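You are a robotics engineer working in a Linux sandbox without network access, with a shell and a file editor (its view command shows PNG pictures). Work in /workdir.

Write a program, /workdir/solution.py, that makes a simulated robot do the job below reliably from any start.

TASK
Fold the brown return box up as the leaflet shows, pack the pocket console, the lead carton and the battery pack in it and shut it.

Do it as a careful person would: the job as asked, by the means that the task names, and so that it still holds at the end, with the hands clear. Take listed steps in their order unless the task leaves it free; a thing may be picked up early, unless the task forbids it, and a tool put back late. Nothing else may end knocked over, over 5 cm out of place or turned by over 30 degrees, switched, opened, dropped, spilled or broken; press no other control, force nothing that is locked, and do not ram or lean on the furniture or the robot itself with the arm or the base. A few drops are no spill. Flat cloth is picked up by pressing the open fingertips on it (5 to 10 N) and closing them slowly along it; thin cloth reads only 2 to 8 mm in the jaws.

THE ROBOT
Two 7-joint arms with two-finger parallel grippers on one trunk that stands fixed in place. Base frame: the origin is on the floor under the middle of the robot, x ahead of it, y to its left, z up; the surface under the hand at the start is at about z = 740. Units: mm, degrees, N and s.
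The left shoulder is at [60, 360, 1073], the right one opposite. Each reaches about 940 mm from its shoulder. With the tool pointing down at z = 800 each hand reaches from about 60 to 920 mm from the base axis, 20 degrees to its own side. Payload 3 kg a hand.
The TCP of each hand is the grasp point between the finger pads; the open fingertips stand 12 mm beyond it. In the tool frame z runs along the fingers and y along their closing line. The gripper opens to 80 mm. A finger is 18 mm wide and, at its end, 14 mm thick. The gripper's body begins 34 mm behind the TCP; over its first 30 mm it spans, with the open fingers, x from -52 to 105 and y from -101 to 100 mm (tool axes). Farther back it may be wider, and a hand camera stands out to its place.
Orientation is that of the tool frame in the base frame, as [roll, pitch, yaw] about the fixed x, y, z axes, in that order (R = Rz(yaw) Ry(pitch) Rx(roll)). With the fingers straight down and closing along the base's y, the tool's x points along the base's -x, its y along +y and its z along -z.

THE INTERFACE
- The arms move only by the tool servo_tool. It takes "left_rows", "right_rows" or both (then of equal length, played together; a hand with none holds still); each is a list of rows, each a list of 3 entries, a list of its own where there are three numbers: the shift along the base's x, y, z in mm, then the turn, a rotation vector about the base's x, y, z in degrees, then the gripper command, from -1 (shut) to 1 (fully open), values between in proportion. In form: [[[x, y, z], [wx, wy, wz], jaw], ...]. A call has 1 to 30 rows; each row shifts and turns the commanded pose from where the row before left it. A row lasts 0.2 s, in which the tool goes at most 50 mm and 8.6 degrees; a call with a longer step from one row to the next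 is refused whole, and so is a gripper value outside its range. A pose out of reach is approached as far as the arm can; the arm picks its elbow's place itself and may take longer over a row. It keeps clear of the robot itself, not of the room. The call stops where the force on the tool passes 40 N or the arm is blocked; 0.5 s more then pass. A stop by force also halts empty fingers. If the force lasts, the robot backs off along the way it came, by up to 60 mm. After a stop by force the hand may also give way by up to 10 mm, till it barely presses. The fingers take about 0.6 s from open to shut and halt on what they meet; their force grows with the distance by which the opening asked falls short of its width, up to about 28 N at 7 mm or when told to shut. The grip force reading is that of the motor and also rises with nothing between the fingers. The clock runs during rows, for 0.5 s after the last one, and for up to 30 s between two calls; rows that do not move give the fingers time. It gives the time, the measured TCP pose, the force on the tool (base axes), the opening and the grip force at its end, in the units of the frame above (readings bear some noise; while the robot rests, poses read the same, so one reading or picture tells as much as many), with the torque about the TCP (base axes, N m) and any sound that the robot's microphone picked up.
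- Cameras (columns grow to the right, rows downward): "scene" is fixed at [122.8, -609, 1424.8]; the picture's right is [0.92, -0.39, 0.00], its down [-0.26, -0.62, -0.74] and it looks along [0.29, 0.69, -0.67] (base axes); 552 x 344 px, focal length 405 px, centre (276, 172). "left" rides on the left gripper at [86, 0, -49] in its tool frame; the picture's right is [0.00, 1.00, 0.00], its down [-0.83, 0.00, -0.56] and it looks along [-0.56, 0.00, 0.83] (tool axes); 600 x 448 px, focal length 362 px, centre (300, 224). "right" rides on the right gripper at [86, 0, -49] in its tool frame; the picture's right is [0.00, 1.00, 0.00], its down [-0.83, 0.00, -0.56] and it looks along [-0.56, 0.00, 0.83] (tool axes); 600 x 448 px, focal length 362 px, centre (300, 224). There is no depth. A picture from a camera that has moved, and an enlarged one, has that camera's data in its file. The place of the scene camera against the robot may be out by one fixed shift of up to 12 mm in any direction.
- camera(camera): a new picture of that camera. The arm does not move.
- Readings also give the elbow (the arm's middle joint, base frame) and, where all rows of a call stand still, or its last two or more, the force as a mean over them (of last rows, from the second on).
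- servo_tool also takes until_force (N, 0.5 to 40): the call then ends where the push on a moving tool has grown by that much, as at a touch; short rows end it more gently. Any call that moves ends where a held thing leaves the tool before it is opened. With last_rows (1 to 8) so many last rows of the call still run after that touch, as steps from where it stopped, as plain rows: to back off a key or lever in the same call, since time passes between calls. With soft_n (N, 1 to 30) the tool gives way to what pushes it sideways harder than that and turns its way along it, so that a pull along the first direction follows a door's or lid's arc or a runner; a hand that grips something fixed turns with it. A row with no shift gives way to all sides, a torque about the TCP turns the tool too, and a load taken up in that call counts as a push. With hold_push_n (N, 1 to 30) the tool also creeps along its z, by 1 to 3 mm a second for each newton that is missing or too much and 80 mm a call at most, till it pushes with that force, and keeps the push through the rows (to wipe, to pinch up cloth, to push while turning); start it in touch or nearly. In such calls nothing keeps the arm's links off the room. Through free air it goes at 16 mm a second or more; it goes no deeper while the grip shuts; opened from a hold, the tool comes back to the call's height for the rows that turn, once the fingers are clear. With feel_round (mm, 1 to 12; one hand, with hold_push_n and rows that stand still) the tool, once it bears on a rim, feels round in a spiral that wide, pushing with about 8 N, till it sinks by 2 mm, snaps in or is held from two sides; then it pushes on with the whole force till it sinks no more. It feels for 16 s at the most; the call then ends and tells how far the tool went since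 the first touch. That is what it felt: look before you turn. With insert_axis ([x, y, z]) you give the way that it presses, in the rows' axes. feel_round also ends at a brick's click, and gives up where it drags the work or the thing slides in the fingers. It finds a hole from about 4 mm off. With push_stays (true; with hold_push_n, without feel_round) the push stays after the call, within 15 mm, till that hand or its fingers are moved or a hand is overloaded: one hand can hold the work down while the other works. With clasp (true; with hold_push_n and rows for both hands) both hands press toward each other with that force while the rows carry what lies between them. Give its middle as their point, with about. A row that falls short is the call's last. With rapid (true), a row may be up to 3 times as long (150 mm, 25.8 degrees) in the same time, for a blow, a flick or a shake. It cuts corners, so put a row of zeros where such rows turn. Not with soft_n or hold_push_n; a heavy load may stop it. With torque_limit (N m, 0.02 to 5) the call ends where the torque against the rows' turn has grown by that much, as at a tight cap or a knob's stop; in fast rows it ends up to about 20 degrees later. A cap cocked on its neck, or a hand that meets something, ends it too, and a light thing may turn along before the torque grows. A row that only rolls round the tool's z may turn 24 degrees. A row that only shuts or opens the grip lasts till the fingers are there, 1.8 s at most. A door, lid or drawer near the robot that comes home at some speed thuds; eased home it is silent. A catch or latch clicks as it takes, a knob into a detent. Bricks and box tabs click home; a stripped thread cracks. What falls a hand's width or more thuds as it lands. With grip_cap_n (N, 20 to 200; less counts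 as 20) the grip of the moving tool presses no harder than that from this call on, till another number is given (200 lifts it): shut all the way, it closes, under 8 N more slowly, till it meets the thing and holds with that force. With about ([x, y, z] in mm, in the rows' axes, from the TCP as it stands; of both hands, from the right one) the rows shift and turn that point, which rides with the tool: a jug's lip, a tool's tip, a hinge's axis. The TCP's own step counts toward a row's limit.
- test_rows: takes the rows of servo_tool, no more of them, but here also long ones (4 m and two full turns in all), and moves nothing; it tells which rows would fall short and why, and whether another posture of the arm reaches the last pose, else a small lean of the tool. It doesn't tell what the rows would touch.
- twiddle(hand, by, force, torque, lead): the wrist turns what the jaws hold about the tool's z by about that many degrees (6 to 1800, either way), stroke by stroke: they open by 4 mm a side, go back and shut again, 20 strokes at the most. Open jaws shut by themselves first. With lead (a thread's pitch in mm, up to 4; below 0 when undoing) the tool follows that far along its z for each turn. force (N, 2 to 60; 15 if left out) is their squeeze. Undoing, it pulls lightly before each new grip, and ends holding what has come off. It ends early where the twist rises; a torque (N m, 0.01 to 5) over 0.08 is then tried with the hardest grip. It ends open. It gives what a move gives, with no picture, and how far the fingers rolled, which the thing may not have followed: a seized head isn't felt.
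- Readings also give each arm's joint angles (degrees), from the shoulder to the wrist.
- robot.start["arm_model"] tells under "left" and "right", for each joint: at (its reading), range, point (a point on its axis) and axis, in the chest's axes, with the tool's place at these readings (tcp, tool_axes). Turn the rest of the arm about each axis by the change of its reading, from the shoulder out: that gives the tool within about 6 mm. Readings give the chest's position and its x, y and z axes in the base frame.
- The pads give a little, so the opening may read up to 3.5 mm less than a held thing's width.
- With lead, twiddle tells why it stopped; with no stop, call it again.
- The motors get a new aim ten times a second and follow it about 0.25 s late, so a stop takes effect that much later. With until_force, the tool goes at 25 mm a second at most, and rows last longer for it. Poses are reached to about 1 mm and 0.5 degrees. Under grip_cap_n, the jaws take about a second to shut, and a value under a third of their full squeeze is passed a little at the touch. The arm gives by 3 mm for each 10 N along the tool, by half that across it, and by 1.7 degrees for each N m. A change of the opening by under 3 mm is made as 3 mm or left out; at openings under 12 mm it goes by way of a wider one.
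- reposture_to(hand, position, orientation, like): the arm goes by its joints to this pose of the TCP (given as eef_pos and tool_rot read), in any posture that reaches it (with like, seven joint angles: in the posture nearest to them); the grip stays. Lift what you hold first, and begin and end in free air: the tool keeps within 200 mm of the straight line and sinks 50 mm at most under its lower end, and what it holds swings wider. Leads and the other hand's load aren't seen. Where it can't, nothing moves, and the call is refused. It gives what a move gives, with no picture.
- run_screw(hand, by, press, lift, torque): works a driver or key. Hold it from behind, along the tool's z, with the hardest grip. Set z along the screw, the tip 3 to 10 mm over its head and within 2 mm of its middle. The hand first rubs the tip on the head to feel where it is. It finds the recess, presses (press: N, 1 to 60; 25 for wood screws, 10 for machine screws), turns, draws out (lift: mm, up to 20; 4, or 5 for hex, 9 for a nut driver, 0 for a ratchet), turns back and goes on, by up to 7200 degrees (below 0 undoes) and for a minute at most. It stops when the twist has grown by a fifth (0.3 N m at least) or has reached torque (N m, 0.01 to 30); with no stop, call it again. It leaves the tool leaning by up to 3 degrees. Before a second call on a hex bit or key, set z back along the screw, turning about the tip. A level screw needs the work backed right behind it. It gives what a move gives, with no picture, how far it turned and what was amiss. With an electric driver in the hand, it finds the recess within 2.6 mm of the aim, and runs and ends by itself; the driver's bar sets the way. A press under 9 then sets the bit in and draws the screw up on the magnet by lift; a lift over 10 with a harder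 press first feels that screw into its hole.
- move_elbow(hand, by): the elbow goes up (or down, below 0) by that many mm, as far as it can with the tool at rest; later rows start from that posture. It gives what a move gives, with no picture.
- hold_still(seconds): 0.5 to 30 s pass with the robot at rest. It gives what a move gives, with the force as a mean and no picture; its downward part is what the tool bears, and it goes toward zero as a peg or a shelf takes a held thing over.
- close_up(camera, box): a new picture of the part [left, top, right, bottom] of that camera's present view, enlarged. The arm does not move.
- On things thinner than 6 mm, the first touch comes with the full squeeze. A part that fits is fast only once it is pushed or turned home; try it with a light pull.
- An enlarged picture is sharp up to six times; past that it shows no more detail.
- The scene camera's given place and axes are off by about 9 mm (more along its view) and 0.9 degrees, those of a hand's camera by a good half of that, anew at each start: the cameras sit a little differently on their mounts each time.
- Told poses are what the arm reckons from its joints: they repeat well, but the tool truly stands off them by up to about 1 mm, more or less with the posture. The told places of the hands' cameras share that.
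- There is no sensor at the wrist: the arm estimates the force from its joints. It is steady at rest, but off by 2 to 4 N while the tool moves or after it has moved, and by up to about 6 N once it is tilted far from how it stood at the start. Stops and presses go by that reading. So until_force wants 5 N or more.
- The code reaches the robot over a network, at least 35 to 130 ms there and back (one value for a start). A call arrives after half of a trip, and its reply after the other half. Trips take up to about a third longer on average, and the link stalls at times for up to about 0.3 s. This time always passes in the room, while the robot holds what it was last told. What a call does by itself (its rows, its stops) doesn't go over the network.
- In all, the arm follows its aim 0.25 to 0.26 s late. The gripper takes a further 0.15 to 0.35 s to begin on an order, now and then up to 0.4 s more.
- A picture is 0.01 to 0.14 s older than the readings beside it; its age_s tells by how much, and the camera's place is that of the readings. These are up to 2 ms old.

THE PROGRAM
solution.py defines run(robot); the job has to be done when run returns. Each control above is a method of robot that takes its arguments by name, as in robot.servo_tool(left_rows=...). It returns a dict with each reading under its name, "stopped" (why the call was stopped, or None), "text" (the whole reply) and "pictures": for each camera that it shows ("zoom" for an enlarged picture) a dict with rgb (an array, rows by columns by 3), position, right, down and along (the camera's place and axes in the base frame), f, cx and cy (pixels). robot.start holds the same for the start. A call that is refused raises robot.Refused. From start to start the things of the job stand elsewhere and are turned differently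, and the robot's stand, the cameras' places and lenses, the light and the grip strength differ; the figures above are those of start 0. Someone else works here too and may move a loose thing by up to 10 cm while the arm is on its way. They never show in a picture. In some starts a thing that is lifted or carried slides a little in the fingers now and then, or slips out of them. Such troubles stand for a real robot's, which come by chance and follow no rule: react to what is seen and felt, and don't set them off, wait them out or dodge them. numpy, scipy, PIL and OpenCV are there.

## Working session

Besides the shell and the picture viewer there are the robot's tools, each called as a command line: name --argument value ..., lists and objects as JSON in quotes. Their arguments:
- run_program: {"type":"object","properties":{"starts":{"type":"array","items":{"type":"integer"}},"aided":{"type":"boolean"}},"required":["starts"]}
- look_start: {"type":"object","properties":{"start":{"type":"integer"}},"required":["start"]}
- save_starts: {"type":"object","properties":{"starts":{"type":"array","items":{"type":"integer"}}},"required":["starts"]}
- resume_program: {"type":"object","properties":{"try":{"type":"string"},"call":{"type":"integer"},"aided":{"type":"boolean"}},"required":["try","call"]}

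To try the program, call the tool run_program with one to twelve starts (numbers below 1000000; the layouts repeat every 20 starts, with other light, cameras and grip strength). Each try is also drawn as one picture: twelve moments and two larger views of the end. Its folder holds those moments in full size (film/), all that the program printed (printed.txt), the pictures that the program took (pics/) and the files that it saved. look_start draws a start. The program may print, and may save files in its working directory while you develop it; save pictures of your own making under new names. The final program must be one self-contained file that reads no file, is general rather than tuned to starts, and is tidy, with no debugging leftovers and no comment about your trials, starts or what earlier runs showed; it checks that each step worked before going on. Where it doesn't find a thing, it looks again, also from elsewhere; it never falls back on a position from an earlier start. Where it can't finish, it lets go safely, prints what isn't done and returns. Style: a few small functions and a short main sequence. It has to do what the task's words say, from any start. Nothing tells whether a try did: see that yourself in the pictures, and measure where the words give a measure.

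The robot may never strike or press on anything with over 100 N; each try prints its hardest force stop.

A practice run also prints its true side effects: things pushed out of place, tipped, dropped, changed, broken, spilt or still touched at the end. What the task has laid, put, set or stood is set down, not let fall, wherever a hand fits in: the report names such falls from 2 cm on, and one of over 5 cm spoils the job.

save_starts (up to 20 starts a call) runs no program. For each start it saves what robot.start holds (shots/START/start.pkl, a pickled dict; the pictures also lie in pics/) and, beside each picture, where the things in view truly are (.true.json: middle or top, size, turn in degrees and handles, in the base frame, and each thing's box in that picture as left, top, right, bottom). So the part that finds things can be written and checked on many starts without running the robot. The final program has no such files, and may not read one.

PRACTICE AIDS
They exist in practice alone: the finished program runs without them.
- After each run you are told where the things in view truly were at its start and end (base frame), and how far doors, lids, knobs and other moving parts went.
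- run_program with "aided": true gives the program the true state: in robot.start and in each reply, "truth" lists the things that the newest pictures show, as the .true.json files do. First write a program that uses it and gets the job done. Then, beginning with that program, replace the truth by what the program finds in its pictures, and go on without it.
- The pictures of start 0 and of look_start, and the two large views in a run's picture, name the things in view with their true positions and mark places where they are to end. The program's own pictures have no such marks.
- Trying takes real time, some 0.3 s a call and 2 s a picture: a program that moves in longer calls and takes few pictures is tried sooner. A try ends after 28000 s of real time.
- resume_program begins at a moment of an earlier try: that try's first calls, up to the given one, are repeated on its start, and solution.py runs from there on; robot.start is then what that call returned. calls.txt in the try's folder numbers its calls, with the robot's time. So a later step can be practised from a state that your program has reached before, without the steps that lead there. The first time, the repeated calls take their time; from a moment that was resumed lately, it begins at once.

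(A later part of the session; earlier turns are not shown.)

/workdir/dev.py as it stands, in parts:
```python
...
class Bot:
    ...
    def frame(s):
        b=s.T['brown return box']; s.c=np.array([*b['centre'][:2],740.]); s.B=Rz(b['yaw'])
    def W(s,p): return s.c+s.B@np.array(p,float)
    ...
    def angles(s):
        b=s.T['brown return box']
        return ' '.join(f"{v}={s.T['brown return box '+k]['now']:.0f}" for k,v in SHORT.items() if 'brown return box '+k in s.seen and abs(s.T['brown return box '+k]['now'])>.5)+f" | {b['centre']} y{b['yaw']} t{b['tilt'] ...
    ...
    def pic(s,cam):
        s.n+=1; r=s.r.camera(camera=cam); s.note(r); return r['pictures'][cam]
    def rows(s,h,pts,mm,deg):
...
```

```bash
mkdir -p /workdir/src && cd /workdir/src && cat > a_geometry.py <<'EOF'
"""Folds the brown return box, packs the console, the carton and the battery in it and shuts it.

Lengths are in mm, angles in degrees. The box frame has its origin on the table under the middle of
the base: u runs along the front wall, away from the robot, v towards the lid and z up.
"""
from collections import namedtuple

import cv2
import numpy as np
from scipy import ndimage, optimize
from scipy.spatial.transform import Rotation

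TABLE = 740.0
HANDS = ("left", "right")
Pose = namedtuple("Pose", "p R gap")


class Trouble(Exception):
    """A step did not work."""


# ---------------------------------------------------------------- geometry

def unit(angle):
    return np.array([np.cos(np.radians(angle)), np.sin(np.radians(angle))])


def turn(vector):
    return cv2.Rodrigues(np.radians(np.asarray(vector, float)))[0]


def turn_between(start, end):
    return Rotation.from_matrix(end @ start.T).as_rotvec(degrees=True)


def wrap(angle, period=360):
    return (angle + period / 2) % period - period / 2


def tool(heading=180, lean=0, roll=0):
    """Fingers down, camera towards heading; the hand leans away from the camera and rolls sideways."""
    return turn([0, 0, heading]) @ turn([roll, 0, 0]) @ turn([0, -lean, 0]) @ np.diag([1.0, -1, -1])


def put(point, R, gap, part=(0, 0, 12)):
    """The pose that brings a part of the hand (in tool axes; the fingertips' middle) to a point."""
    return Pose(np.asarray(point, float) - R @ np.asarray(part, float), R, gap)


def shifted(pose, by=(0, 0, 0), gap=None):
    return Pose(pose.p + by, pose.R, pose.gap if gap is None else gap)


def to_base(place, points):
    """Points of a frame on the table at place (x, y, yaw), in the base frame."""
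    return np.asarray(points, float) @ turn([0, 0, place[2]]).T + [place[0], place[1], TABLE]


def to_frame(place, points):
    return (np.asarray(points, float) - [place[0], place[1], TABLE]) @ turn([0, 0, place[2]])


def block(xs, ys, zs):
    return np.array([[(x, y, z) for x, y in ((xs[0], ys[0]), (xs[1], ys[0]), (xs[1], ys[1]), (xs[0], ys[1]))]
                     for z in zs], float)


# ---------------------------------------------------------------- the box

def strip(half, v0, v1):
    return [(-half, v0), (half, v0), (half, v1), (-half, v1)]


def make_panels():
    """Name -> (parent, a point of the crease, its axis, outline on the flat blank)."""
    panels = {
        "base": (None, (0, 0), (1, 0), strip(96.5, -76.5, 76.5)),
        "front": ("base", (0, -76.5), (-1, 0), strip(98, -76.5, -127.5)),
        "top": ("front", (0, -127.5), (-1, 0), strip(98, -127.5, -134.5)),
        "inner": ("top", (0, -134.5), (-1, 0), strip(94, -134.5, -183)),
        "back": ("base", (0, 76.5), (1, 0), strip(96.5, 76.5, 127.5)),
        "lid": ("back", (0, 127.5), (1, 0), strip(92, 127.5, 270.5)),
        "flap": ("lid", (0, 270.5), (1, 0), [(-87, 270.5), (87, 270.5), (87, 298), (77, 313.5), (-77, 313.5), (-87, 298)]),
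    }
    for name, s in (("near", -1), ("far", 1)):
        def mirrored(points, t=1):
            return [(s * u, t * v) for u, v in points]
        panels[name + " tab"] = ("inner", (0, -183), (-1, 0), mirrored([(35, -183), (72, -183), (72, -185.5), (35, -185.5)]))
        panels[name + " side"] = ("base", (s * 96.5, 0), (0, -s), mirrored([(96.5, -73), (148, -73), (148, 73), (96.5, 73)]))
        panels[name + " wing"] = ("lid", (s * 91.5, 0), (0, -s), mirrored(
            [(91.5, 133), (103.5, 136), (116.5, 147.5), (127.5, 164.5), (136.5, 180.5), (136.5, 249), (125, 262), (91.5, 262)]))
        for end, t in (("front", -1), ("back", 1)):
            panels[f"{name} {end} ear"] = (name + " side", (0, t * 73), (t, 0), mirrored(
                [(99, 73), (146, 73), (146, 113), (137.5, 131), (99, 131)], t))
    return panels


PANELS = make_panels()
PLACE = ("x", "y", "yaw")


def place_of(state):
    return np.array([state[key] for key in PLACE])


def box_solids(state):
    """Both faces of every panel in the base frame, for a state of place and crease angles."""
    frames, solids = {None: (np.eye(3), np.zeros(3))}, []
    for name, (parent, point, axis, outline) in PANELS.items():
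        R, shift = frames[parent]
        own, pivot = turn(np.array([*axis, 0]) * state.get(name, 0)), np.array([*point, 1.5])
        frames[name] = R, shift = R @ own, R @ (pivot - own @ pivot) + shift
        faces = np.array([[(u, v, z) for u, v in outline] for z in (0, 3)])
        solids.append(to_base(place_of(state), faces @ R.T + shift))
    return solids


EOF
cat > b_arms.py <<'EOF'
# ---------------------------------------------------------------- the arms

class Arms:
    """Moves the hands through poses that are given in a frame on the table (self.place)."""

    def __init__(self, robot):
        self.robot, self.now, self.heard = robot, robot.start, ""
        self.place = np.zeros(3)
        self.aim = {hand: self.measured(hand) for hand in HANDS}

    def measured(self, hand):
        R = Rotation.from_euler("xyz", self.now[hand + "_tool_rot"], degrees=True).as_matrix()
        return Pose(np.array(self.now[hand + "_eef_pos"], float), R, self.opening(hand))

    def opening(self, hand):
        return self.now[hand + "_opening"]

    def local(self, pose):
        return Pose(to_frame(self.place, pose.p), turn([0, 0, -self.place[2]]) @ pose.R, pose.gap)

    def world(self, pose):
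        return Pose(to_base(self.place, pose.p), turn([0, 0, self.place[2]]) @ pose.R, pose.gap)

    def at(self, hand):
        return self.local(self.measured(hand))

    def aimed(self, hand):
        return self.local(self.aim[hand])

    def force(self, hand):
        return np.array(self.now[hand + "_force"]) @ turn([0, 0, self.place[2]])

    def note(self, reply):
        self.now = reply
        self.heard += str(reply.get("heard") or "")

    def resync(self, hand):
        self.aim[hand] = self.measured(hand)._replace(gap=self.aim[hand].gap)

    def steps(self, hand, path, mm, deg):
        """The path, cut into base frame poses that lie a row apart."""
        last, poses = self.aim[hand], []
        for goal in map(self.world, path):
            shift, spin = goal.p - last.p, turn_between(last.R, goal.R)
            count = int(max(np.linalg.norm(shift) / mm, np.linalg.norm(spin) / deg)) + 1
            poses += [Pose(last.p + shift * k, turn(spin * k) @ last.R, goal.gap) for k in np.arange(1, count + 1) / count]
            last = goal
        return poses

    def rows(self, hand, poses):
        rows = []
        for pose in poses:
            last, self.aim[hand] = self.aim[hand], pose
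            rows.append([(pose.p - last.p).tolist(), turn_between(last.R, pose.R).tolist(),
                         float(np.clip(pose.gap / 40 - 1, -1, 1))])
        return rows

    def move(self, mm=40, deg=8, left=(), right=(), **options):
        """Plays the hands' paths together. False if a touch that was asked for ended them."""
        paths = {hand: self.steps(hand, path, mm, deg) for hand, path in zip(HANDS, (left, right)) if len(path)}
        count = max(map(len, paths.values()))
        paths = {hand: poses + poses[-1:] * (count - len(poses)) for hand, poses in paths.items()}
        for first in range(0, count, 30):
            rows = {hand + "_rows": self.rows(hand, poses[first:first + 30]) for hand, poses in paths.items()}
            self.note(self.robot.servo_tool(**rows, **options))
            if self.now["stopped"]:
                for hand in HANDS:
                    self.resync(hand)
                if "until_force" in options:
                    return False
                raise Trouble(f"a move was stopped: {self.now['stopped']}")
            for hand in paths:
                if f"{hand} hand out of reach" in self.now["text"]:
                    self.resync(hand)
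                    raise Trouble(f"the {hand} hand fell short")
        return True

    def go(self, hand, *path, **options):
        return self.move(**{hand: path}, **options)

    def wait(self, seconds):
        self.note(self.robot.hold_still(seconds=seconds))


EOF
cat > /workdir/build.sh <<'EOF'
#!/bin/bash
cd /workdir && cat src/[a-z]_*.py > prog.py
EOF
chmod +x /workdir/build.sh; /workdir/build.sh
cd /workdir && cat > solution.py <<'EOF'
import sys,pickle; sys.path.insert(0,'/workdir')
from prog import *
def run(robot):
    a=Arms(robot); shots=[]; T={}
    def note(r):
        for t in r.get('truth',[]): T[t['name']]=t
    note(robot.start)
    def snap(h,tag):
        r=robot.camera(camera=h); a.now=r; note(r); shots.append(dict(tag=tag,hand=h,pic=r['pictures'][h],tool=tuple(a.measured(h))))
    for h in HANDS: shots.append(dict(tag='start',hand=h,pic=robot.start['pictures'][h],tool=tuple(a.measured(h))))
    for lean,x in ((28,450),(0,500)):
        P={h:[Pose(np.array([x,y,330.]),tool(180,lean),0)]*3 for h,y in (('left',200),('right',-220))}
        a.move(**P)
        for h in HANDS: snap(h,'survey')
    b=T['brown return box']; a.place=np.array([*b['centre'][:2],b['yaw']])
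    def view(target,heading,tilt,dist):
        R=tool(heading,34-tilt); return put(np.array(target)-dist*R@[-.56,0,.83],R,0,(86,0,-49))
    if b['centre'][0]<530 and b['centre'][1]<200:
        for h,o,v,V in (('left','right',-400,((110,25,40),(180,10,60),(235,20,40))),('right','left',400,((150,15,0),(205,20,30),(270,25,0)))):
            a.go(o,Pose(np.array([0,v,330.]),tool(),0))
            for heading,tilt,tv in V:
                try: a.go(h,*[view((0,tv,0),heading,tilt,370)]*3)
                except Trouble as e: print(h,heading,e,a.now['text'][-600:])
                snap(h,'calib')
    pickle.dump((shots,T),open('shots.pkl','wb'))
EOF
```

```text
(no output)
```

run_program --starts '[0,1,2,3,4,5,6,7,8,9]' --aided true

```text
start 0: the program crashed; ended at 2 s after 2 calls; force stops 0; side effects: none; picture: runs/050_start0/film.png
truly, at the start (base frame, mm): brown return box middle [416.0, 124.0, 741.0], turned -13.0 degrees; pocket console middle [365.0, -288.0, 757.0], turned -9.0 degrees; brown return box inside top [417.0, 126.0, 743.0], turned -13.0 degrees; lead carton middle [384.0, -200.0, 758.0], turned -16.0 degrees; battery pack middle [403.0, -117.0, 756.0], turned -6.0 degrees; box leaflet middle [769.0, 80.0, 873.0], turned -90.0 degrees; order board middle [382.0, -209.0, 744.0], turned -12.0 degrees; brown return box right back ear middle [558.0, 196.0, 741.0], turned to 0.0 degrees (shut 90.0, open 0.0); brown return box right lid wing middle [570.0, 297.0, 741.0], turned to 0.0 degrees (shut 90.0, open 0.0); brown return box right side middle [536.0, 97.0, 741.0], turned to 0.0 degrees (shut 90.0, open 0.0); brown return box back wall middle [439.0, 224.0, 741.0], turned to -0.0 degrees (shut 90.0, open 0.0);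 brown return box lid middle [460.0, 318.0, 741.0], turned to 0.0 degrees (shut 90.0, open 0.0); brown return box inner wall middle [381.0, -32.0, 741.0], turned to -0.0 degrees (shut 90.0, open 0.0); brown return box right front ear middle [513.0, -3.0, 741.0], turned to -0.0 degrees (shut 90.0, open 0.0); brown return box wall top middle [388.0, -4.0, 741.0], turned to -0.0 degrees (shut 90.0, open 0.0); yellow cloth middle [749.0, -363.0, 766.0], its own corners [[750.0, -381.0, 741.0], [741.0, -258.0, 741.0], [727.0, -443.0, 755.0], [770.0, -477.0, 741.0]], 20% lying open
truly, at the end (base frame, mm): brown return box middle [416.0, 124.0, 741.0], turned -13.0 degrees; pocket console middle [365.0, -288.0, 757.0], turned -9.0 degrees; brown return box inside top [417.0, 126.0, 743.0], turned -13.0 degrees; lead carton middle [384.0, -200.0, 758.0], turned -16.0 degrees; battery pack middle [403.0, -117.0, 756.0], turned -6.0 degrees; brown return box back wall middle [439.0, 224.0, 741.0], turned to -0.0 degrees (shut 90.0, open 0.0); order board middle [382.0, -209.0, 744.0], turned -12.0 degrees; brown return box right back ear middle [558.0, 196.0, 741.0], turned to 0.0 degrees (shut 90.0, open 0.0); brown return box lid middle [460.0, 318.0, 741.0], turned to 0.0 degrees (shut 90.0, open 0.0); brown return box right side middle [536.0, 97.0, 741.0], turned to 0.0 degrees (shut 90.0, open 0.0); brown return box left back ear middle [320.0, 250.0, 741.0], turned to 0.0 degrees (shut 90.0, open 0.0); brown return box right lid wing middle [570.0, 297.0, 741.0], turned to 0.0 degrees (shut 90.0, open 0.0); brown return box left side middle [297.0, 151.0, 741.0], turned to 0.0 degrees (shut 90.0, open 0.0); brown return box left lid wing middle [352.0, 346.0, 741.0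], turned to 0.0 degrees (shut 90.0, open 0.0); brown return box front wall middle [394.0, 24.0, 741.0], turned to -0.0 degrees (shut 90.0, open 0.0); brown return box inner wall middle [381.0, -32.0, 741.0], turned to -0.0 degrees (shut 90.0, open 0.0)
truly, parts that move: brown return box right back ear turns from 90 (shut) to 0 (open) degrees: 0 at the start, 0 to 0 on the way, 0 at the end; brown return box right lid wing turns from 90 (shut) to 0 (open) degrees: 0 at the start, 0 to 0 on the way, 0 at the end; brown return box right side turns from 90 (shut) to 0 (open) degrees: 0 at the start, 0 to 0 on the way, 0 at the end; brown return box back wall turns from 90 (shut) to 0 (open) degrees: -0 at the start, -0 to -0 on the way, -0 at the end; brown return box lid turns from 90 (shut) to 0 (open) degrees: 0 at the start, 0 to 0 on the way, 0 at the end; brown return box inner wall turns from 90 (shut) to 0 (open) degrees: -0 at the start, -0 to -0 on the way, -0 at the end; brown return box right front ear turns from 90 (shut) to 0 (open) degrees: -0 at the start, -0 to -0 on the way, -0 at the end; brown return box wall top turns from 90 (shut) to 0 (open) degrees: -0 at the start, -0 to -0 on the way, -0 at the end
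Traceback (most recent call last):
  File "solution.py", line 14, in run
    for h in HANDS: snap(h,'survey')
                    ~~~~^^^^^^^^^^^^
  File "solution.py", line 9, in snap
    r=robot.camera(camera=h); a.now=r; note(r); shots.append(dict(tag=tag,hand=h,pic=r['pictures'][h],tool=tuple(a.measured(h))))
                                                                                                                 ~~~~~~~~~~^^^
  File "/workdir/prog.py", line 129, in measured
    R = Rotation.from_euler("xyz", self.now[hand + "_tool_rot"], degrees=True).as_matrix()
                                   ~~~~~~~~^^^^^^^^^^^^^^^^^^^^
KeyError: 'left_tool_rot'

start 1: the program crashed; ended at 2 s after 2 calls; force stops 0; side effects: none; picture: runs/050_start1/film.png
truly, at the start (base frame, mm): brown return box middle [436.0, 36.0, 741.0], turned 3.0 degrees; pocket console middle [572.0, -422.0, 757.0], turned -9.0 degrees; brown return box inside top [436.0, 38.0, 743.0], turned 3.0 degrees; lead carton middle [590.0, -334.0, 758.0], turned -16.0 degrees; battery pack middle [608.0, -251.0, 756.0], turned -6.0 degrees; order board middle [588.0, -344.0, 744.0], turned -12.0 degrees; brown return box back wall middle [431.0, 139.0, 741.0], turned to -0.0 degrees (shut 90.0, open 0.0); brown return box left side middle [314.0, 30.0, 741.0], turned to -0.0 degrees (shut 90.0, open 0.0); brown return box front wall middle [441.0, -66.0, 741.0], turned to -0.0 degrees (shut 90.0, open 0.0); brown return box left back ear middle [309.0, 132.0, 741.0], turned to 0.0 degrees (shut 90.0, open 0.0); brown return box wall top middle [443.0, -95.0, 741.0], turned to -0.0 degrees (shut 90.0, open 0.0); brown return box left front ear middle [319.0, -72.0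, 741.0], turned to -0.0 degrees (shut 90.0, open 0.0); brown return box right side middle [558.0, 43.0, 741.0], turned to 0.0 degrees (shut 90.0, open 0.0); brown return box inner wall middle [444.0, -123.0, 741.0], turned to -0.0 degrees (shut 90.0, open 0.0); brown return box right back ear middle [553.0, 144.0, 741.0], turned to 0.0 degrees (shut 90.0, open 0.0); brown return box right front ear middle [563.0, -60.0, 741.0], turned to -0.0 degrees (shut 90.0, open 0.0)
truly, at the end (base frame, mm): brown return box middle [436.0, 36.0, 741.0], turned 3.0 degrees; pocket console middle [572.0, -422.0, 757.0], turned -9.0 degrees; brown return box inside top [436.0, 38.0, 743.0], turned 3.0 degrees; lead carton middle [590.0, -334.0, 758.0], turned -16.0 degrees; battery pack middle [608.0, -251.0, 756.0], turned -6.0 degrees; brown return box lid middle [426.0, 235.0, 741.0], turned to 0.0 degrees (shut 90.0, open 0.0); brown return box back wall middle [431.0, 139.0, 741.0], turned to -0.0 degrees (shut 90.0, open 0.0); brown return box inner wall middle [444.0, -123.0, 741.0], turned to -0.0 degrees (shut 90.0, open 0.0); brown return box right lid wing middle [537.0, 244.0, 741.0], turned to 0.0 degrees (shut 90.0, open 0.0); brown return box right back ear middle [553.0, 144.0, 741.0], turned to 0.0 degrees (shut 90.0, open 0.0); brown return box wall top middle [443.0, -95.0, 741.0], turned to -0.0 degrees (shut 90.0, open 0.0); brown return box lid flap middle [421.0, 328.0, 741.0], turned to 0.0 degrees (shut 90.0, open 0.0); brown return box left lid wing middle [314.0, 233.0, 741.0], turned to 0.0 degrees (shut 90.0, open 0.0); brown return box front wall middle [441.0, -66.0, 741.0], turned to -0.0 degrees (shut 90.0, open 0.0); brown return box left back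 ear middle [309.0, 132.0, 741.0], turned to 0.0 degrees (shut 90.0, open 0.0); order board middle [588.0, -344.0, 744.0], turned -12.0 degrees
truly, parts that move: brown return box back wall turns from 90 (shut) to 0 (open) degrees: -0 at the start, -0 to -0 on the way, -0 at the end; brown return box left side turns from 90 (shut) to 0 (open) degrees: -0 at the start, -0 to -0 on the way, -0 at the end; brown return box front wall turns from 90 (shut) to 0 (open) degrees: -0 at the start, -0 to -0 on the way, -0 at the end; brown return box left back ear turns from 90 (shut) to 0 (open) degrees: 0 at the start, 0 to 0 on the way, 0 at the end; brown return box wall top turns from 90 (shut) to 0 (open) degrees: -0 at the start, -0 to -0 on the way, -0 at the end; brown return box left front ear turns from 90 (shut) to 0 (open) degrees: -0 at the start, -0 to -0 on the way, -0 at the end; brown return box right side turns from 90 (shut) to 0 (open) degrees: 0 at the start, 0 to 0 on the way, 0 at the end; brown return box inner wall turns from 90 (shut) to 0 (open) degrees: -0 at the start, -0 to -0 on the way, -0 at the end
Traceback (most recent call last):
  File "solution.py", line 14, in run
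    for h in HANDS: snap(h,'survey')
                    ~~~~^^^^^^^^^^^^
  File "solution.py", line 9, in snap
    r=robot.camera(camera=h); a.now=r; note(r); shots.append(dict(tag=tag,hand=h,pic=r['pictures'][h],tool=tuple(a.measured(h))))
                                                                                                                 ~~~~~~~~~~^^^
  File "/workdir/prog.py", line 129, in measured
    R = Rotation.from_euler("xyz", self.now[hand + "_tool_rot"], degrees=True).as_matrix()
                                   ~~~~~~~~^^^^^^^^^^^^^^^^^^^^
KeyError: 'left_tool_rot'

start 2: the program crashed; ended at 2 s after 2 calls; force stops 0; side effects: none; picture: runs/050_start2/film.png
truly, at the start (base frame, mm): brown return box middle [587.0, 222.0, 741.0], turned 57.0 degrees; pocket console middle [600.0, -65.0, 757.0], turned 177.0 degrees; brown return box inside top [586.0, 223.0, 743.0], turned 57.0 degrees; lead carton middle [591.0, -155.0, 758.0], turned 170.0 degrees; battery pack middle [581.0, -239.0, 756.0], turned 180.0 degrees; brown return box back wall middle [502.0, 278.0, 741.0], turned to -0.0 degrees (shut 90.0, open 0.0); brown return box lid middle [421.0, 331.0, 741.0], turned to -0.0 degrees (shut 90.0, open 0.0); brown return box right back ear middle [569.0, 380.0, 741.0], turned to 0.0 degrees (shut 90.0, open 0.0); brown return box left back ear middle [435.0, 176.0, 741.0], turned to 0.0 degrees (shut 90.0, open 0.0); order board middle [592.0, -145.0, 744.0], turned 174.0 degrees; brown return box right lid wing middle [479.0, 426.0, 741.0], turned to 0.0 degrees (shut 90.0, open 0.0); brown return box left lid wing middle [357.0, 240.0, 741.0], turned to 0.0 degrees (shut 90.0, open 0.0); brown return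 box right side middle [654.0, 324.0, 741.0], turned to -0.0 degrees (shut 90.0, open 0.0); brown return box left side middle [520.0, 120.0, 741.0], turned to 0.0 degrees (shut 90.0, open 0.0); brown return box lid flap middle [343.0, 382.0, 741.0], turned to 0.0 degrees (shut 90.0, open 0.0); brown return box front wall middle [673.0, 166.0, 741.0], turned to -0.0 degrees (shut 90.0, open 0.0)
truly, at the end (base frame, mm): brown return box middle [587.0, 222.0, 741.0], turned 57.0 degrees; pocket console middle [600.0, -65.0, 757.0], turned 177.0 degrees; brown return box inside top [586.0, 223.0, 743.0], turned 57.0 degrees; lead carton middle [591.0, -155.0, 758.0], turned 170.0 degrees; battery pack middle [581.0, -239.0, 756.0], turned 180.0 degrees; brown return box left back ear middle [435.0, 176.0, 741.0], turned to 0.0 degrees (shut 90.0, open 0.0); brown return box back wall middle [502.0, 278.0, 741.0], turned to -0.0 degrees (shut 90.0, open 0.0); brown return box left lid wing middle [357.0, 240.0, 741.0], turned to 0.0 degrees (shut 90.0, open 0.0); brown return box left side middle [520.0, 120.0, 741.0], turned to 0.0 degrees (shut 90.0, open 0.0); brown return box lid middle [421.0, 331.0, 741.0], turned to -0.0 degrees (shut 90.0, open 0.0); order board middle [592.0, -145.0, 744.0], turned 174.0 degrees; brown return box left front ear middle [606.0, 64.0, 741.0], turned to -0.0 degrees (shut 90.0, open 0.0); brown return box lid flap middle [343.0, 382.0, 741.0], turned to 0.0 degrees (shut 90.0, open 0.0); brown return box right back ear middle [569.0, 380.0, 741.0], turned to 0.0 degrees (shut 90.0, open 0.0); brown return box front wall middle [673.0, 166.0, 741.0], turned to -0.0 degrees (shut 90.0, open 0.0); brown return box right lid wing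 middle [479.0, 426.0, 741.0], turned to 0.0 degrees (shut 90.0, open 0.0)
truly, parts that move: brown return box back wall turns from 90 (shut) to 0 (open) degrees: -0 at the start, -0 to -0 on the way, -0 at the end; brown return box lid turns from 90 (shut) to 0 (open) degrees: -0 at the start, -0 to -0 on the way, -0 at the end; brown return box right back ear turns from 90 (shut) to 0 (open) degrees: 0 at the start, 0 to 0 on the way, 0 at the end; brown return box left back ear turns from 90 (shut) to 0 (open) degrees: 0 at the start, 0 to 0 on the way, 0 at the end; brown return box right lid wing turns from 90 (shut) to 0 (open) degrees: 0 at the start, 0 to 0 on the way, 0 at the end; brown return box left lid wing turns from 90 (shut) to 0 (open) degrees: 0 at the start, 0 to 0 on the way, 0 at the end; brown return box right side turns from 90 (shut) to 0 (open) degrees: -0 at the start, -0 to -0 on the way, -0 at the end; brown return box left side turns from 90 (shut) to 0 (open) degrees: 0 at the start, 0 to 0 on the way, 0 at the end
Traceback (most recent call last):
  File "solution.py", line 14, in run
    for h in HANDS: snap(h,'survey')
                    ~~~~^^^^^^^^^^^^
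  File "solution.py", line 9, in snap
    r=robot.camera(camera=h); a.now=r; note(r); shots.append(dict(tag=tag,hand=h,pic=r['pictures'][h],tool=tuple(a.measured(h))))
                                                                                                                 ~~~~~~~~~~^^^
  File "/workdir/prog.py", line 129, in measured
    R = Rotation.from_euler("xyz", self.now[hand + "_tool_rot"], degrees=True).as_matrix()
                                   ~~~~~~~~^^^^^^^^^^^^^^^^^^^^
KeyError: 'left_tool_rot'

start 3: the program crashed; ended at 2 s after 2 calls; force stops 0; side effects: none; picture: runs/050_start3/film.png
truly, at the start (base frame, mm): brown return box middle [619.0, 244.0, 741.0], turned 4.0 degrees; pocket console middle [619.0, -87.0, 757.0], turned -141.0 degrees; brown return box inside top [619.0, 246.0, 743.0], turned 4.0 degrees; lead carton middle [671.0, -160.0, 758.0], turned -148.0 degrees; battery pack middle [721.0, -229.0, 756.0], turned -138.0 degrees; brown return box left side middle [497.0, 236.0, 741.0], turned to 0.0 degrees (shut 90.0, open 0.0); brown return box left front ear middle [504.0, 134.0, 741.0], turned to -0.0 degrees (shut 90.0, open 0.0); brown return box left back ear middle [491.0, 338.0, 741.0], turned to 0.0 degrees (shut 90.0, open 0.0); brown return box front wall middle [626.0, 142.0, 741.0], turned to -0.0 degrees (shut 90.0, open 0.0); brown return box back wall middle [613.0, 346.0, 741.0], turned to -0.0 degrees (shut 90.0, open 0.0); order board middle [665.0, -152.0, 744.0], turned -144.0 degrees; brown return box wall top middle [628.0, 113.0, 741.0], turned to -0.0 degrees (shut 90.0, open 0.0); brown return box inner wall middle [630.0, 85.0, 741.0], turned to -0.0 degrees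 (shut 90.0, open 0.0); brown return box right side middle [741.0, 252.0, 741.0], turned to 0.0 degrees (shut 90.0, open 0.0); brown return box left lid wing middle [495.0, 439.0, 741.0], turned to 0.0 degrees (shut 90.0, open 0.0); brown return box lid middle [607.0, 443.0, 741.0], turned to 0.0 degrees (shut 90.0, open 0.0)
truly, at the end (base frame, mm): brown return box middle [619.0, 244.0, 741.0], turned 4.0 degrees; pocket console middle [619.0, -87.0, 757.0], turned -141.0 degrees; brown return box inside top [619.0, 246.0, 743.0], turned 4.0 degrees; lead carton middle [671.0, -160.0, 758.0], turned -148.0 degrees; battery pack middle [721.0, -229.0, 756.0], turned -138.0 degrees; brown return box left side middle [497.0, 236.0, 741.0], turned to 0.0 degrees (shut 90.0, open 0.0); brown return box left front ear middle [504.0, 134.0, 741.0], turned to -0.0 degrees (shut 90.0, open 0.0); brown return box left back ear middle [491.0, 338.0, 741.0], turned to 0.0 degrees (shut 90.0, open 0.0); brown return box front wall middle [626.0, 142.0, 741.0], turned to -0.0 degrees (shut 90.0, open 0.0); brown return box wall top middle [628.0, 113.0, 741.0], turned to -0.0 degrees (shut 90.0, open 0.0); brown return box inner wall middle [630.0, 85.0, 741.0], turned to -0.0 degrees (shut 90.0, open 0.0); brown return box back wall middle [613.0, 346.0, 741.0], turned to -0.0 degrees (shut 90.0, open 0.0); order board middle [665.0, -152.0, 744.0], turned -144.0 degrees; brown return box left lid wing middle [495.0, 439.0, 741.0], turned to 0.0 degrees (shut 90.0, open 0.0); brown return box lid middle [607.0, 443.0, 741.0], turned to 0.0 degrees (shut 90.0, open 0.0); brown return box right side middle [741.0, 252.0, 741.0], turned to 0.0 degrees (shut 90.0, open 0.0)
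truly, parts that move: brown return box left side turns from 90 (shut) to 0 (open) degrees: 0 at the start, 0 to 0 on the way, 0 at the end; brown return box left front ear turns from 90 (shut) to 0 (open) degrees: -0 at the start, -0 to -0 on the way, -0 at the end; brown return box left back ear turns from 90 (shut) to 0 (open) degrees: 0 at the start, 0 to 0 on the way, 0 at the end; brown return box front wall turns from 90 (shut) to 0 (open) degrees: -0 at the start, -0 to -0 on the way, -0 at the end; brown return box back wall turns from 90 (shut) to 0 (open) degrees: -0 at the start, -0 to -0 on the way, -0 at the end; brown return box wall top turns from 90 (shut) to 0 (open) degrees: -0 at the start, -0 to -0 on the way, -0 at the end; brown return box inner wall turns from 90 (shut) to 0 (open) degrees: -0 at the start, -0 to -0 on the way, -0 at the end; brown return box right side turns from 90 (shut) to 0 (open) degrees: 0 at the start, 0 to 0 on the way, 0 at the end
Traceback (most recent call last):
  File "solution.py", line 14, in run
    for h in HANDS: snap(h,'survey')
                    ~~~~^^^^^^^^^^^^
  File "solution.py", line 9, in snap
    r=robot.camera(camera=h); a.now=r; note(r); shots.append(dict(tag=tag,hand=h,pic=r['pictures'][h],tool=tuple(a.measured(h))))
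                                                                                                                 ~~~~~~~~~~^^^
  File "/workdir/prog.py", line 129, in measured
    R = Rotation.from_euler("xyz", self.now[hand + "_tool_rot"], degrees=True).as_matrix()
                                   ~~~~~~~~^^^^^^^^^^^^^^^^^^^^
KeyError: 'left_tool_rot'

start 4: the program crashed; ended at 2 s after 2 calls; force stops 0; side effects: none; picture: runs/050_start4/film.png
truly, at the start (base frame, mm): brown return box middle [469.0, 257.0, 741.0], turned -19.0 degrees; pocket console middle [434.0, -201.0, 757.0], turned -15.0 degrees; brown return box inside top [469.0, 259.0, 743.0], turned -19.0 degrees; lead carton middle [462.0, -116.0, 758.0], turned -22.0 degrees; battery pack middle [489.0, -35.0, 756.0], turned -12.0 degrees; order board middle [459.0, -125.0, 744.0], turned -18.0 degrees; brown return box back wall middle [502.0, 354.0, 741.0], turned to -0.0 degrees (shut 90.0, open 0.0); brown return box left back ear middle [387.0, 393.0, 741.0], turned to 0.0 degrees (shut 90.0, open 0.0); brown return box left side middle [353.0, 297.0, 741.0], turned to 0.0 degrees (shut 90.0, open 0.0); brown return box lid middle [534.0, 445.0, 741.0], turned to 0.0 degrees (shut 90.0, open 0.0); brown return box left lid wing middle [430.0, 485.0, 741.0], turned to 0.0 degrees (shut 90.0, open 0.0); brown return box right back ear middle [617.0, 313.0, 741.0], turned to 0.0 degrees (shut 90.0, open 0.0); brown return box right side middle [584.0, 217.0, 741.0], turned to 0.0 degrees (shut 90.0, open 0.0); brown return box front wall middle [435.0, 160.0, 741.0], turned to -0.0 degrees (shut 90.0, open 0.0); brown return box right lid wing middle [640.0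, 412.0, 741.0], turned to 0.0 degrees (shut 90.0, open 0.0); brown return box inner wall middle [416.0, 106.0, 741.0], turned to -0.0 degrees (shut 90.0, open 0.0)
truly, at the end (base frame, mm): brown return box middle [469.0, 257.0, 741.0], turned -19.0 degrees; pocket console middle [434.0, -201.0, 757.0], turned -15.0 degrees; brown return box inside top [469.0, 259.0, 743.0], turned -19.0 degrees; lead carton middle [462.0, -116.0, 758.0], turned -22.0 degrees; battery pack middle [489.0, -35.0, 756.0], turned -12.0 degrees; brown return box front wall middle [435.0, 160.0, 741.0], turned to -0.0 degrees (shut 90.0, open 0.0); brown return box wall top middle [426.0, 133.0, 741.0], turned to -0.0 degrees (shut 90.0, open 0.0); order board middle [459.0, -125.0, 744.0], turned -18.0 degrees; brown return box inner wall middle [416.0, 106.0, 741.0], turned to -0.0 degrees (shut 90.0, open 0.0); brown return box right front ear middle [550.0, 120.0, 741.0], turned to -0.0 degrees (shut 90.0, open 0.0); brown return box left front ear middle [320.0, 200.0, 741.0], turned to -0.0 degrees (shut 90.0, open 0.0); brown return box right side middle [584.0, 217.0, 741.0], turned to 0.0 degrees (shut 90.0, open 0.0); brown return box left side middle [353.0, 297.0, 741.0], turned to 0.0 degrees (shut 90.0, open 0.0); brown return box back wall middle [502.0, 354.0, 741.0], turned to -0.0 degrees (shut 90.0, open 0.0); brown return box right back ear middle [617.0, 313.0, 741.0], turned to 0.0 degrees (shut 90.0, open 0.0); brown return box left back ear middle [387.0, 393.0, 741.0], turned to 0.0 degrees (shut 90.0, open 0.0)
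truly, parts that move: brown return box back wall turns from 90 (shut) to 0 (open) degrees: -0 at the start, -0 to -0 on the way, -0 at the end; brown return box left back ear turns from 90 (shut) to 0 (open) degrees: 0 at the start, 0 to 0 on the way, 0 at the end; brown return box left side turns from 90 (shut) to 0 (open) degrees: 0 at the start, 0 to 0 on the way, 0 at the end; brown return box lid turns from 90 (shut) to 0 (open) degrees: 0 at the start, 0 to 0 on the way, 0 at the end; brown return box left lid wing turns from 90 (shut) to 0 (open) degrees: 0 at the start, 0 to 0 on the way, 0 at the end; brown return box right back ear turns from 90 (shut) to 0 (open) degrees: 0 at the start, 0 to 0 on the way, 0 at the end; brown return box right side turns from 90 (shut) to 0 (open) degrees: 0 at the start, 0 to 0 on the way, 0 at the end; brown return box front wall turns from 90 (shut) to 0 (open) degrees: -0 at the start, -0 to -0 on the way, -0 at the end
Traceback (most recent call last):
  File "solution.py", line 14, in run
    for h in HANDS: snap(h,'survey')
                    ~~~~^^^^^^^^^^^^
  File "solution.py", line 9, in snap
    r=robot.camera(camera=h); a.now=r; note(r); shots.append(dict(tag=tag,hand=h,pic=r['pictures'][h],tool=tuple(a.measured(h))))
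                                                                                                                 ~~~~~~~~~~^^^
  File "/workdir/prog.py", line 129, in measured
    R = Rotation.from_euler("xyz", self.now[hand + "_tool_rot"], degrees=True).as_matrix()
                                   ~~~~~~~~^^^^^^^^^^^^^^^^^^^^
KeyError: 'left_tool_rot'

start 5: the program crashed; ended at 2 s after 2 calls; force stops 0; side effects: none; picture: runs/050_start5/film.png
truly, at the start (base frame, mm): brown return box middle [469.0, 63.0, 741.0], turned -12.0 degrees; pocket console middle [431.0, -269.0, 757.0], turned -72.0 degrees; brown return box inside top [469.0, 65.0, 743.0], turned -12.0 degrees; lead carton middle [518.0, -245.0, 758.0], turned -79.0 degrees; battery pack middle [600.0, -223.0, 756.0], turned -69.0 degrees; order board middle [508.0, -248.0, 744.0], turned -75.0 degrees; brown return box front wall middle [448.0, -37.0, 741.0], turned to -0.0 degrees (shut 90.0, open 0.0); brown return box back wall middle [491.0, 163.0, 741.0], turned to -0.0 degrees (shut 90.0, open 0.0); brown return box right side middle [589.0, 38.0, 741.0], turned to 0.0 degrees (shut 90.0, open 0.0); brown return box wall top middle [442.0, -65.0, 741.0], turned to -0.0 degrees (shut 90.0, open 0.0); brown return box left side middle [350.0, 89.0, 741.0], turned to 0.0 degrees (shut 90.0, open 0.0); brown return box right front ear middle [567.0, -62.0, 741.0], turned to -0.0 degrees (shut 90.0, open 0.0); brown return box right back ear middle [610.0, 137.0, 741.0], turned to 0.0 degrees (shut 90.0, open 0.0); brown return box inner wall middle [436.0, -93.0, 741.0], turned to -0.0 degrees (shut 90.0, open 0.0); brown return box left front ear middle [328.0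, -11.0, 741.0], turned to -0.0 degrees (shut 90.0, open 0.0); brown return box left back ear middle [371.0, 188.0, 741.0], turned to 0.0 degrees (shut 90.0, open 0.0)
truly, at the end (base frame, mm): brown return box middle [469.0, 63.0, 741.0], turned -12.0 degrees; pocket console middle [431.0, -269.0, 757.0], turned -72.0 degrees; brown return box inside top [469.0, 65.0, 743.0], turned -12.0 degrees; lead carton middle [518.0, -245.0, 758.0], turned -79.0 degrees; battery pack middle [600.0, -223.0, 756.0], turned -69.0 degrees; order board middle [508.0, -248.0, 744.0], turned -75.0 degrees; brown return box back wall middle [491.0, 163.0, 741.0], turned to -0.0 degrees (shut 90.0, open 0.0); brown return box left back ear middle [371.0, 188.0, 741.0], turned to 0.0 degrees (shut 90.0, open 0.0); brown return box lid middle [511.0, 258.0, 741.0], turned to 0.0 degrees (shut 90.0, open 0.0); brown return box left lid wing middle [403.0, 285.0, 741.0], turned to 0.0 degrees (shut 90.0, open 0.0); brown return box inner wall middle [436.0, -93.0, 741.0], turned to -0.0 degrees (shut 90.0, open 0.0); brown return box left side middle [350.0, 89.0, 741.0], turned to 0.0 degrees (shut 90.0, open 0.0); brown return box wall top middle [442.0, -65.0, 741.0], turned to -0.0 degrees (shut 90.0, open 0.0); brown return box lid flap middle [530.0, 349.0, 741.0], turned to 0.0 degrees (shut 90.0, open 0.0); brown return box right back ear middle [610.0, 137.0, 741.0], turned to 0.0 degrees (shut 90.0, open 0.0); brown return box right lid wing middle [621.0, 238.0, 741.0], turned to 0.0 degrees (shut 90.0, open 0.0)
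truly, parts that move: brown return box front wall turns from 90 (shut) to 0 (open) degrees: -0 at the start, -0 to -0 on the way, -0 at the end; brown return box back wall turns from 90 (shut) to 0 (open) degrees: -0 at the start, -0 to -0 on the way, -0 at the end; brown return box right side turns from 90 (shut) to 0 (open) degrees: 0 at the start, 0 to 0 on the way, 0 at the end; brown return box wall top turns from 90 (shut) to 0 (open) degrees: -0 at the start, -0 to -0 on the way, -0 at the end; brown return box left side turns from 90 (shut) to 0 (open) degrees: 0 at the start, 0 to 0 on the way, 0 at the end; brown return box right front ear turns from 90 (shut) to 0 (open) degrees: -0 at the start, -0 to -0 on the way, -0 at the end; brown return box right back ear turns from 90 (shut) to 0 (open) degrees: 0 at the start, 0 to 0 on the way, 0 at the end; brown return box inner wall turns from 90 (shut) to 0 (open) degrees: -0 at the start, -0 to -0 on the way, -0 at the end
Traceback (most recent call last):
  File "solution.py", line 14, in run
    for h in HANDS: snap(h,'survey')
                    ~~~~^^^^^^^^^^^^
  File "solution.py", line 9, in snap
    r=robot.camera(camera=h); a.now=r; note(r); shots.append(dict(tag=tag,hand=h,pic=r['pictures'][h],tool=tuple(a.measured(h))))
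                                                                                                                 ~~~~~~~~~~^^^
  File "/workdir/prog.py", line 129, in measured
    R = Rotation.from_euler("xyz", self.now[hand + "_tool_rot"], degrees=True).as_matrix()
                                   ~~~~~~~~^^^^^^^^^^^^^^^^^^^^
KeyError: 'left_tool_rot'

start 6: the program crashed; ended at 3 s after 2 calls; force stops 0; side effects: none; picture: runs/050_start6/film.png
truly, at the start (base frame, mm): brown return box middle [492.0, 3.0, 741.0], turned 4.0 degrees; pocket console middle [436.0, -417.0, 757.0], turned 14.0 degrees; lead carton middle [418.0, -329.0, 758.0], turned 7.0 degrees; battery pack middle [401.0, -246.0, 756.0], turned 17.0 degrees; brown return box right side middle [614.0, 12.0, 741.0], turned to 0.0 degrees (shut 90.0, open 0.0); brown return box right back ear middle [606.0, 113.0, 741.0], turned to 0.0 degrees (shut 90.0, open 0.0); box leaflet middle [874.0, 36.0, 873.0], turned -80.0 degrees; brown return box right front ear middle [621.0, -91.0, 741.0], turned to -0.0 degrees (shut 90.0, open 0.0); brown return box back wall middle [485.0, 105.0, 741.0], turned to -0.0 degrees (shut 90.0, open 0.0); brown return box right lid wing middle [589.0, 213.0, 741.0], turned to 0.0 degrees (shut 90.0, open 0.0); brown return box front wall middle [499.0, -99.0, 741.0], turned to -0.0 degrees (shut 90.0, open 0.0); brown return box wall top middle [501.0, -128.0, 741.0], turned to -0.0 degrees (shut 90.0, open 0.0); brown return box inner wall middle [503.0, -156.0, 741.0], turned to -0.0 degrees (shut 90.0, open 0.0); order board middle [420.0, -339.0, 744.0], turned 11.0 degrees; brown return box lid middle [478.0, 202.0, 741.0],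 turned to 0.0 degrees (shut 90.0, open 0.0); brown return box left side middle [370.0, -6.0, 741.0], turned to 0.0 degrees (shut 90.0, open 0.0)
truly, at the end (base frame, mm): brown return box middle [492.0, 3.0, 741.0], turned 4.0 degrees; pocket console middle [436.0, -417.0, 757.0], turned 14.0 degrees; brown return box inside top [492.0, 5.0, 743.0], turned 4.0 degrees; lead carton middle [418.0, -329.0, 758.0], turned 7.0 degrees; battery pack middle [401.0, -246.0, 756.0], turned 17.0 degrees; brown return box lid middle [478.0, 202.0, 741.0], turned to 0.0 degrees (shut 90.0, open 0.0); brown return box left lid wing middle [366.0, 197.0, 741.0], turned to 0.0 degrees (shut 90.0, open 0.0); brown return box inner wall middle [503.0, -156.0, 741.0], turned to -0.0 degrees (shut 90.0, open 0.0); brown return box lid flap middle [471.0, 294.0, 741.0], turned to 0.0 degrees (shut 90.0, open 0.0); brown return box back wall middle [485.0, 105.0, 741.0], turned to -0.0 degrees (shut 90.0, open 0.0); brown return box wall top middle [501.0, -128.0, 741.0], turned to -0.0 degrees (shut 90.0, open 0.0); order board middle [420.0, -339.0, 744.0], turned 11.0 degrees; brown return box front wall middle [499.0, -99.0, 741.0], turned to -0.0 degrees (shut 90.0, open 0.0); brown return box left front ear middle [378.0, -108.0, 741.0], turned to -0.0 degrees (shut 90.0, open 0.0); brown return box left back ear middle [363.0, 96.0, 741.0], turned to 0.0 degrees (shut 90.0, open 0.0); brown return box right lid wing middle [589.0, 213.0, 741.0], turned to 0.0 degrees (shut 90.0, open 0.0)
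truly, parts that move: brown return box right side turns from 90 (shut) to 0 (open) degrees: 0 at the start, 0 to 0 on the way, 0 at the end; brown return box right back ear turns from 90 (shut) to 0 (open) degrees: 0 at the start, 0 to 0 on the way, 0 at the end; brown return box right front ear turns from 90 (shut) to 0 (open) degrees: -0 at the start, -0 to -0 on the way, -0 at the end; brown return box back wall turns from 90 (shut) to 0 (open) degrees: -0 at the start, -0 to -0 on the way, -0 at the end; brown return box right lid wing turns from 90 (shut) to 0 (open) degrees: 0 at the start, 0 to 0 on the way, 0 at the end; brown return box front wall turns from 90 (shut) to 0 (open) degrees: -0 at the start, -0 to -0 on the way, -0 at the end; brown return box wall top turns from 90 (shut) to 0 (open) degrees: -0 at the start, -0 to -0 on the way, -0 at the end; brown return box inner wall turns from 90 (shut) to 0 (open) degrees: -0 at the start, -0 to -0 on the way, -0 at the end
Traceback (most recent call last):
  File "solution.py", line 14, in run
    for h in HANDS: snap(h,'survey')
                    ~~~~^^^^^^^^^^^^
  File "solution.py", line 9, in snap
    r=robot.camera(camera=h); a.now=r; note(r); shots.append(dict(tag=tag,hand=h,pic=r['pictures'][h],tool=tuple(a.measured(h))))
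                                                                                                                 ~~~~~~~~~~^^^
  File "/workdir/prog.py", line 129, in measured
    R = Rotation.from_euler("xyz", self.now[hand + "_tool_rot"], degrees=True).as_matrix()
                                   ~~~~~~~~^^^^^^^^^^^^^^^^^^^^
KeyError: 'left_tool_rot'

start 7: the program crashed; ended at 2 s after 2 calls; force stops 0; side effects: none; picture: runs/050_start7/film.png
truly, at the start (base frame, mm): brown return box middle [567.0, 226.0, 741.0], turned 12.0 degrees; pocket console middle [650.0, -214.0, 757.0], turned 83.0 degrees; brown return box inside top [566.0, 228.0, 743.0], turned 12.0 degrees; lead carton middle [561.0, -198.0, 758.0], turned 76.0 degrees; battery pack middle [477.0, -184.0, 756.0], turned 86.0 degrees; order board middle [571.0, -200.0, 744.0], turned 80.0 degrees; brown return box back wall middle [546.0, 326.0, 741.0], turned to -0.0 degrees (shut 90.0, open 0.0); brown return box right back ear middle [666.0, 350.0, 741.0], turned to 0.0 degrees (shut 90.0, open 0.0); brown return box lid middle [527.0, 421.0, 741.0], turned to 0.0 degrees (shut 90.0, open 0.0); brown return box right lid wing middle [636.0, 447.0, 741.0], turned to 0.0 degrees (shut 90.0, open 0.0); brown return box right side middle [686.0, 250.0, 741.0], turned to 0.0 degrees (shut 90.0, open 0.0); brown return box left back ear middle [427.0, 301.0, 741.0], turned to 0.0 degrees (shut 90.0, open 0.0); brown return box left lid wing middle [417.0, 402.0, 741.0], turned to 0.0 degrees (shut 90.0, open 0.0); brown return box left side middle [447.0, 202.0, 741.0], turned to 0.0 degrees (shut 90.0, open 0.0); red power lead middle [726.0, -474.0, 743.0]; brown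 return box lid flap middle [509.0, 512.0, 741.0], turned to 0.0 degrees (shut 90.0, open 0.0)
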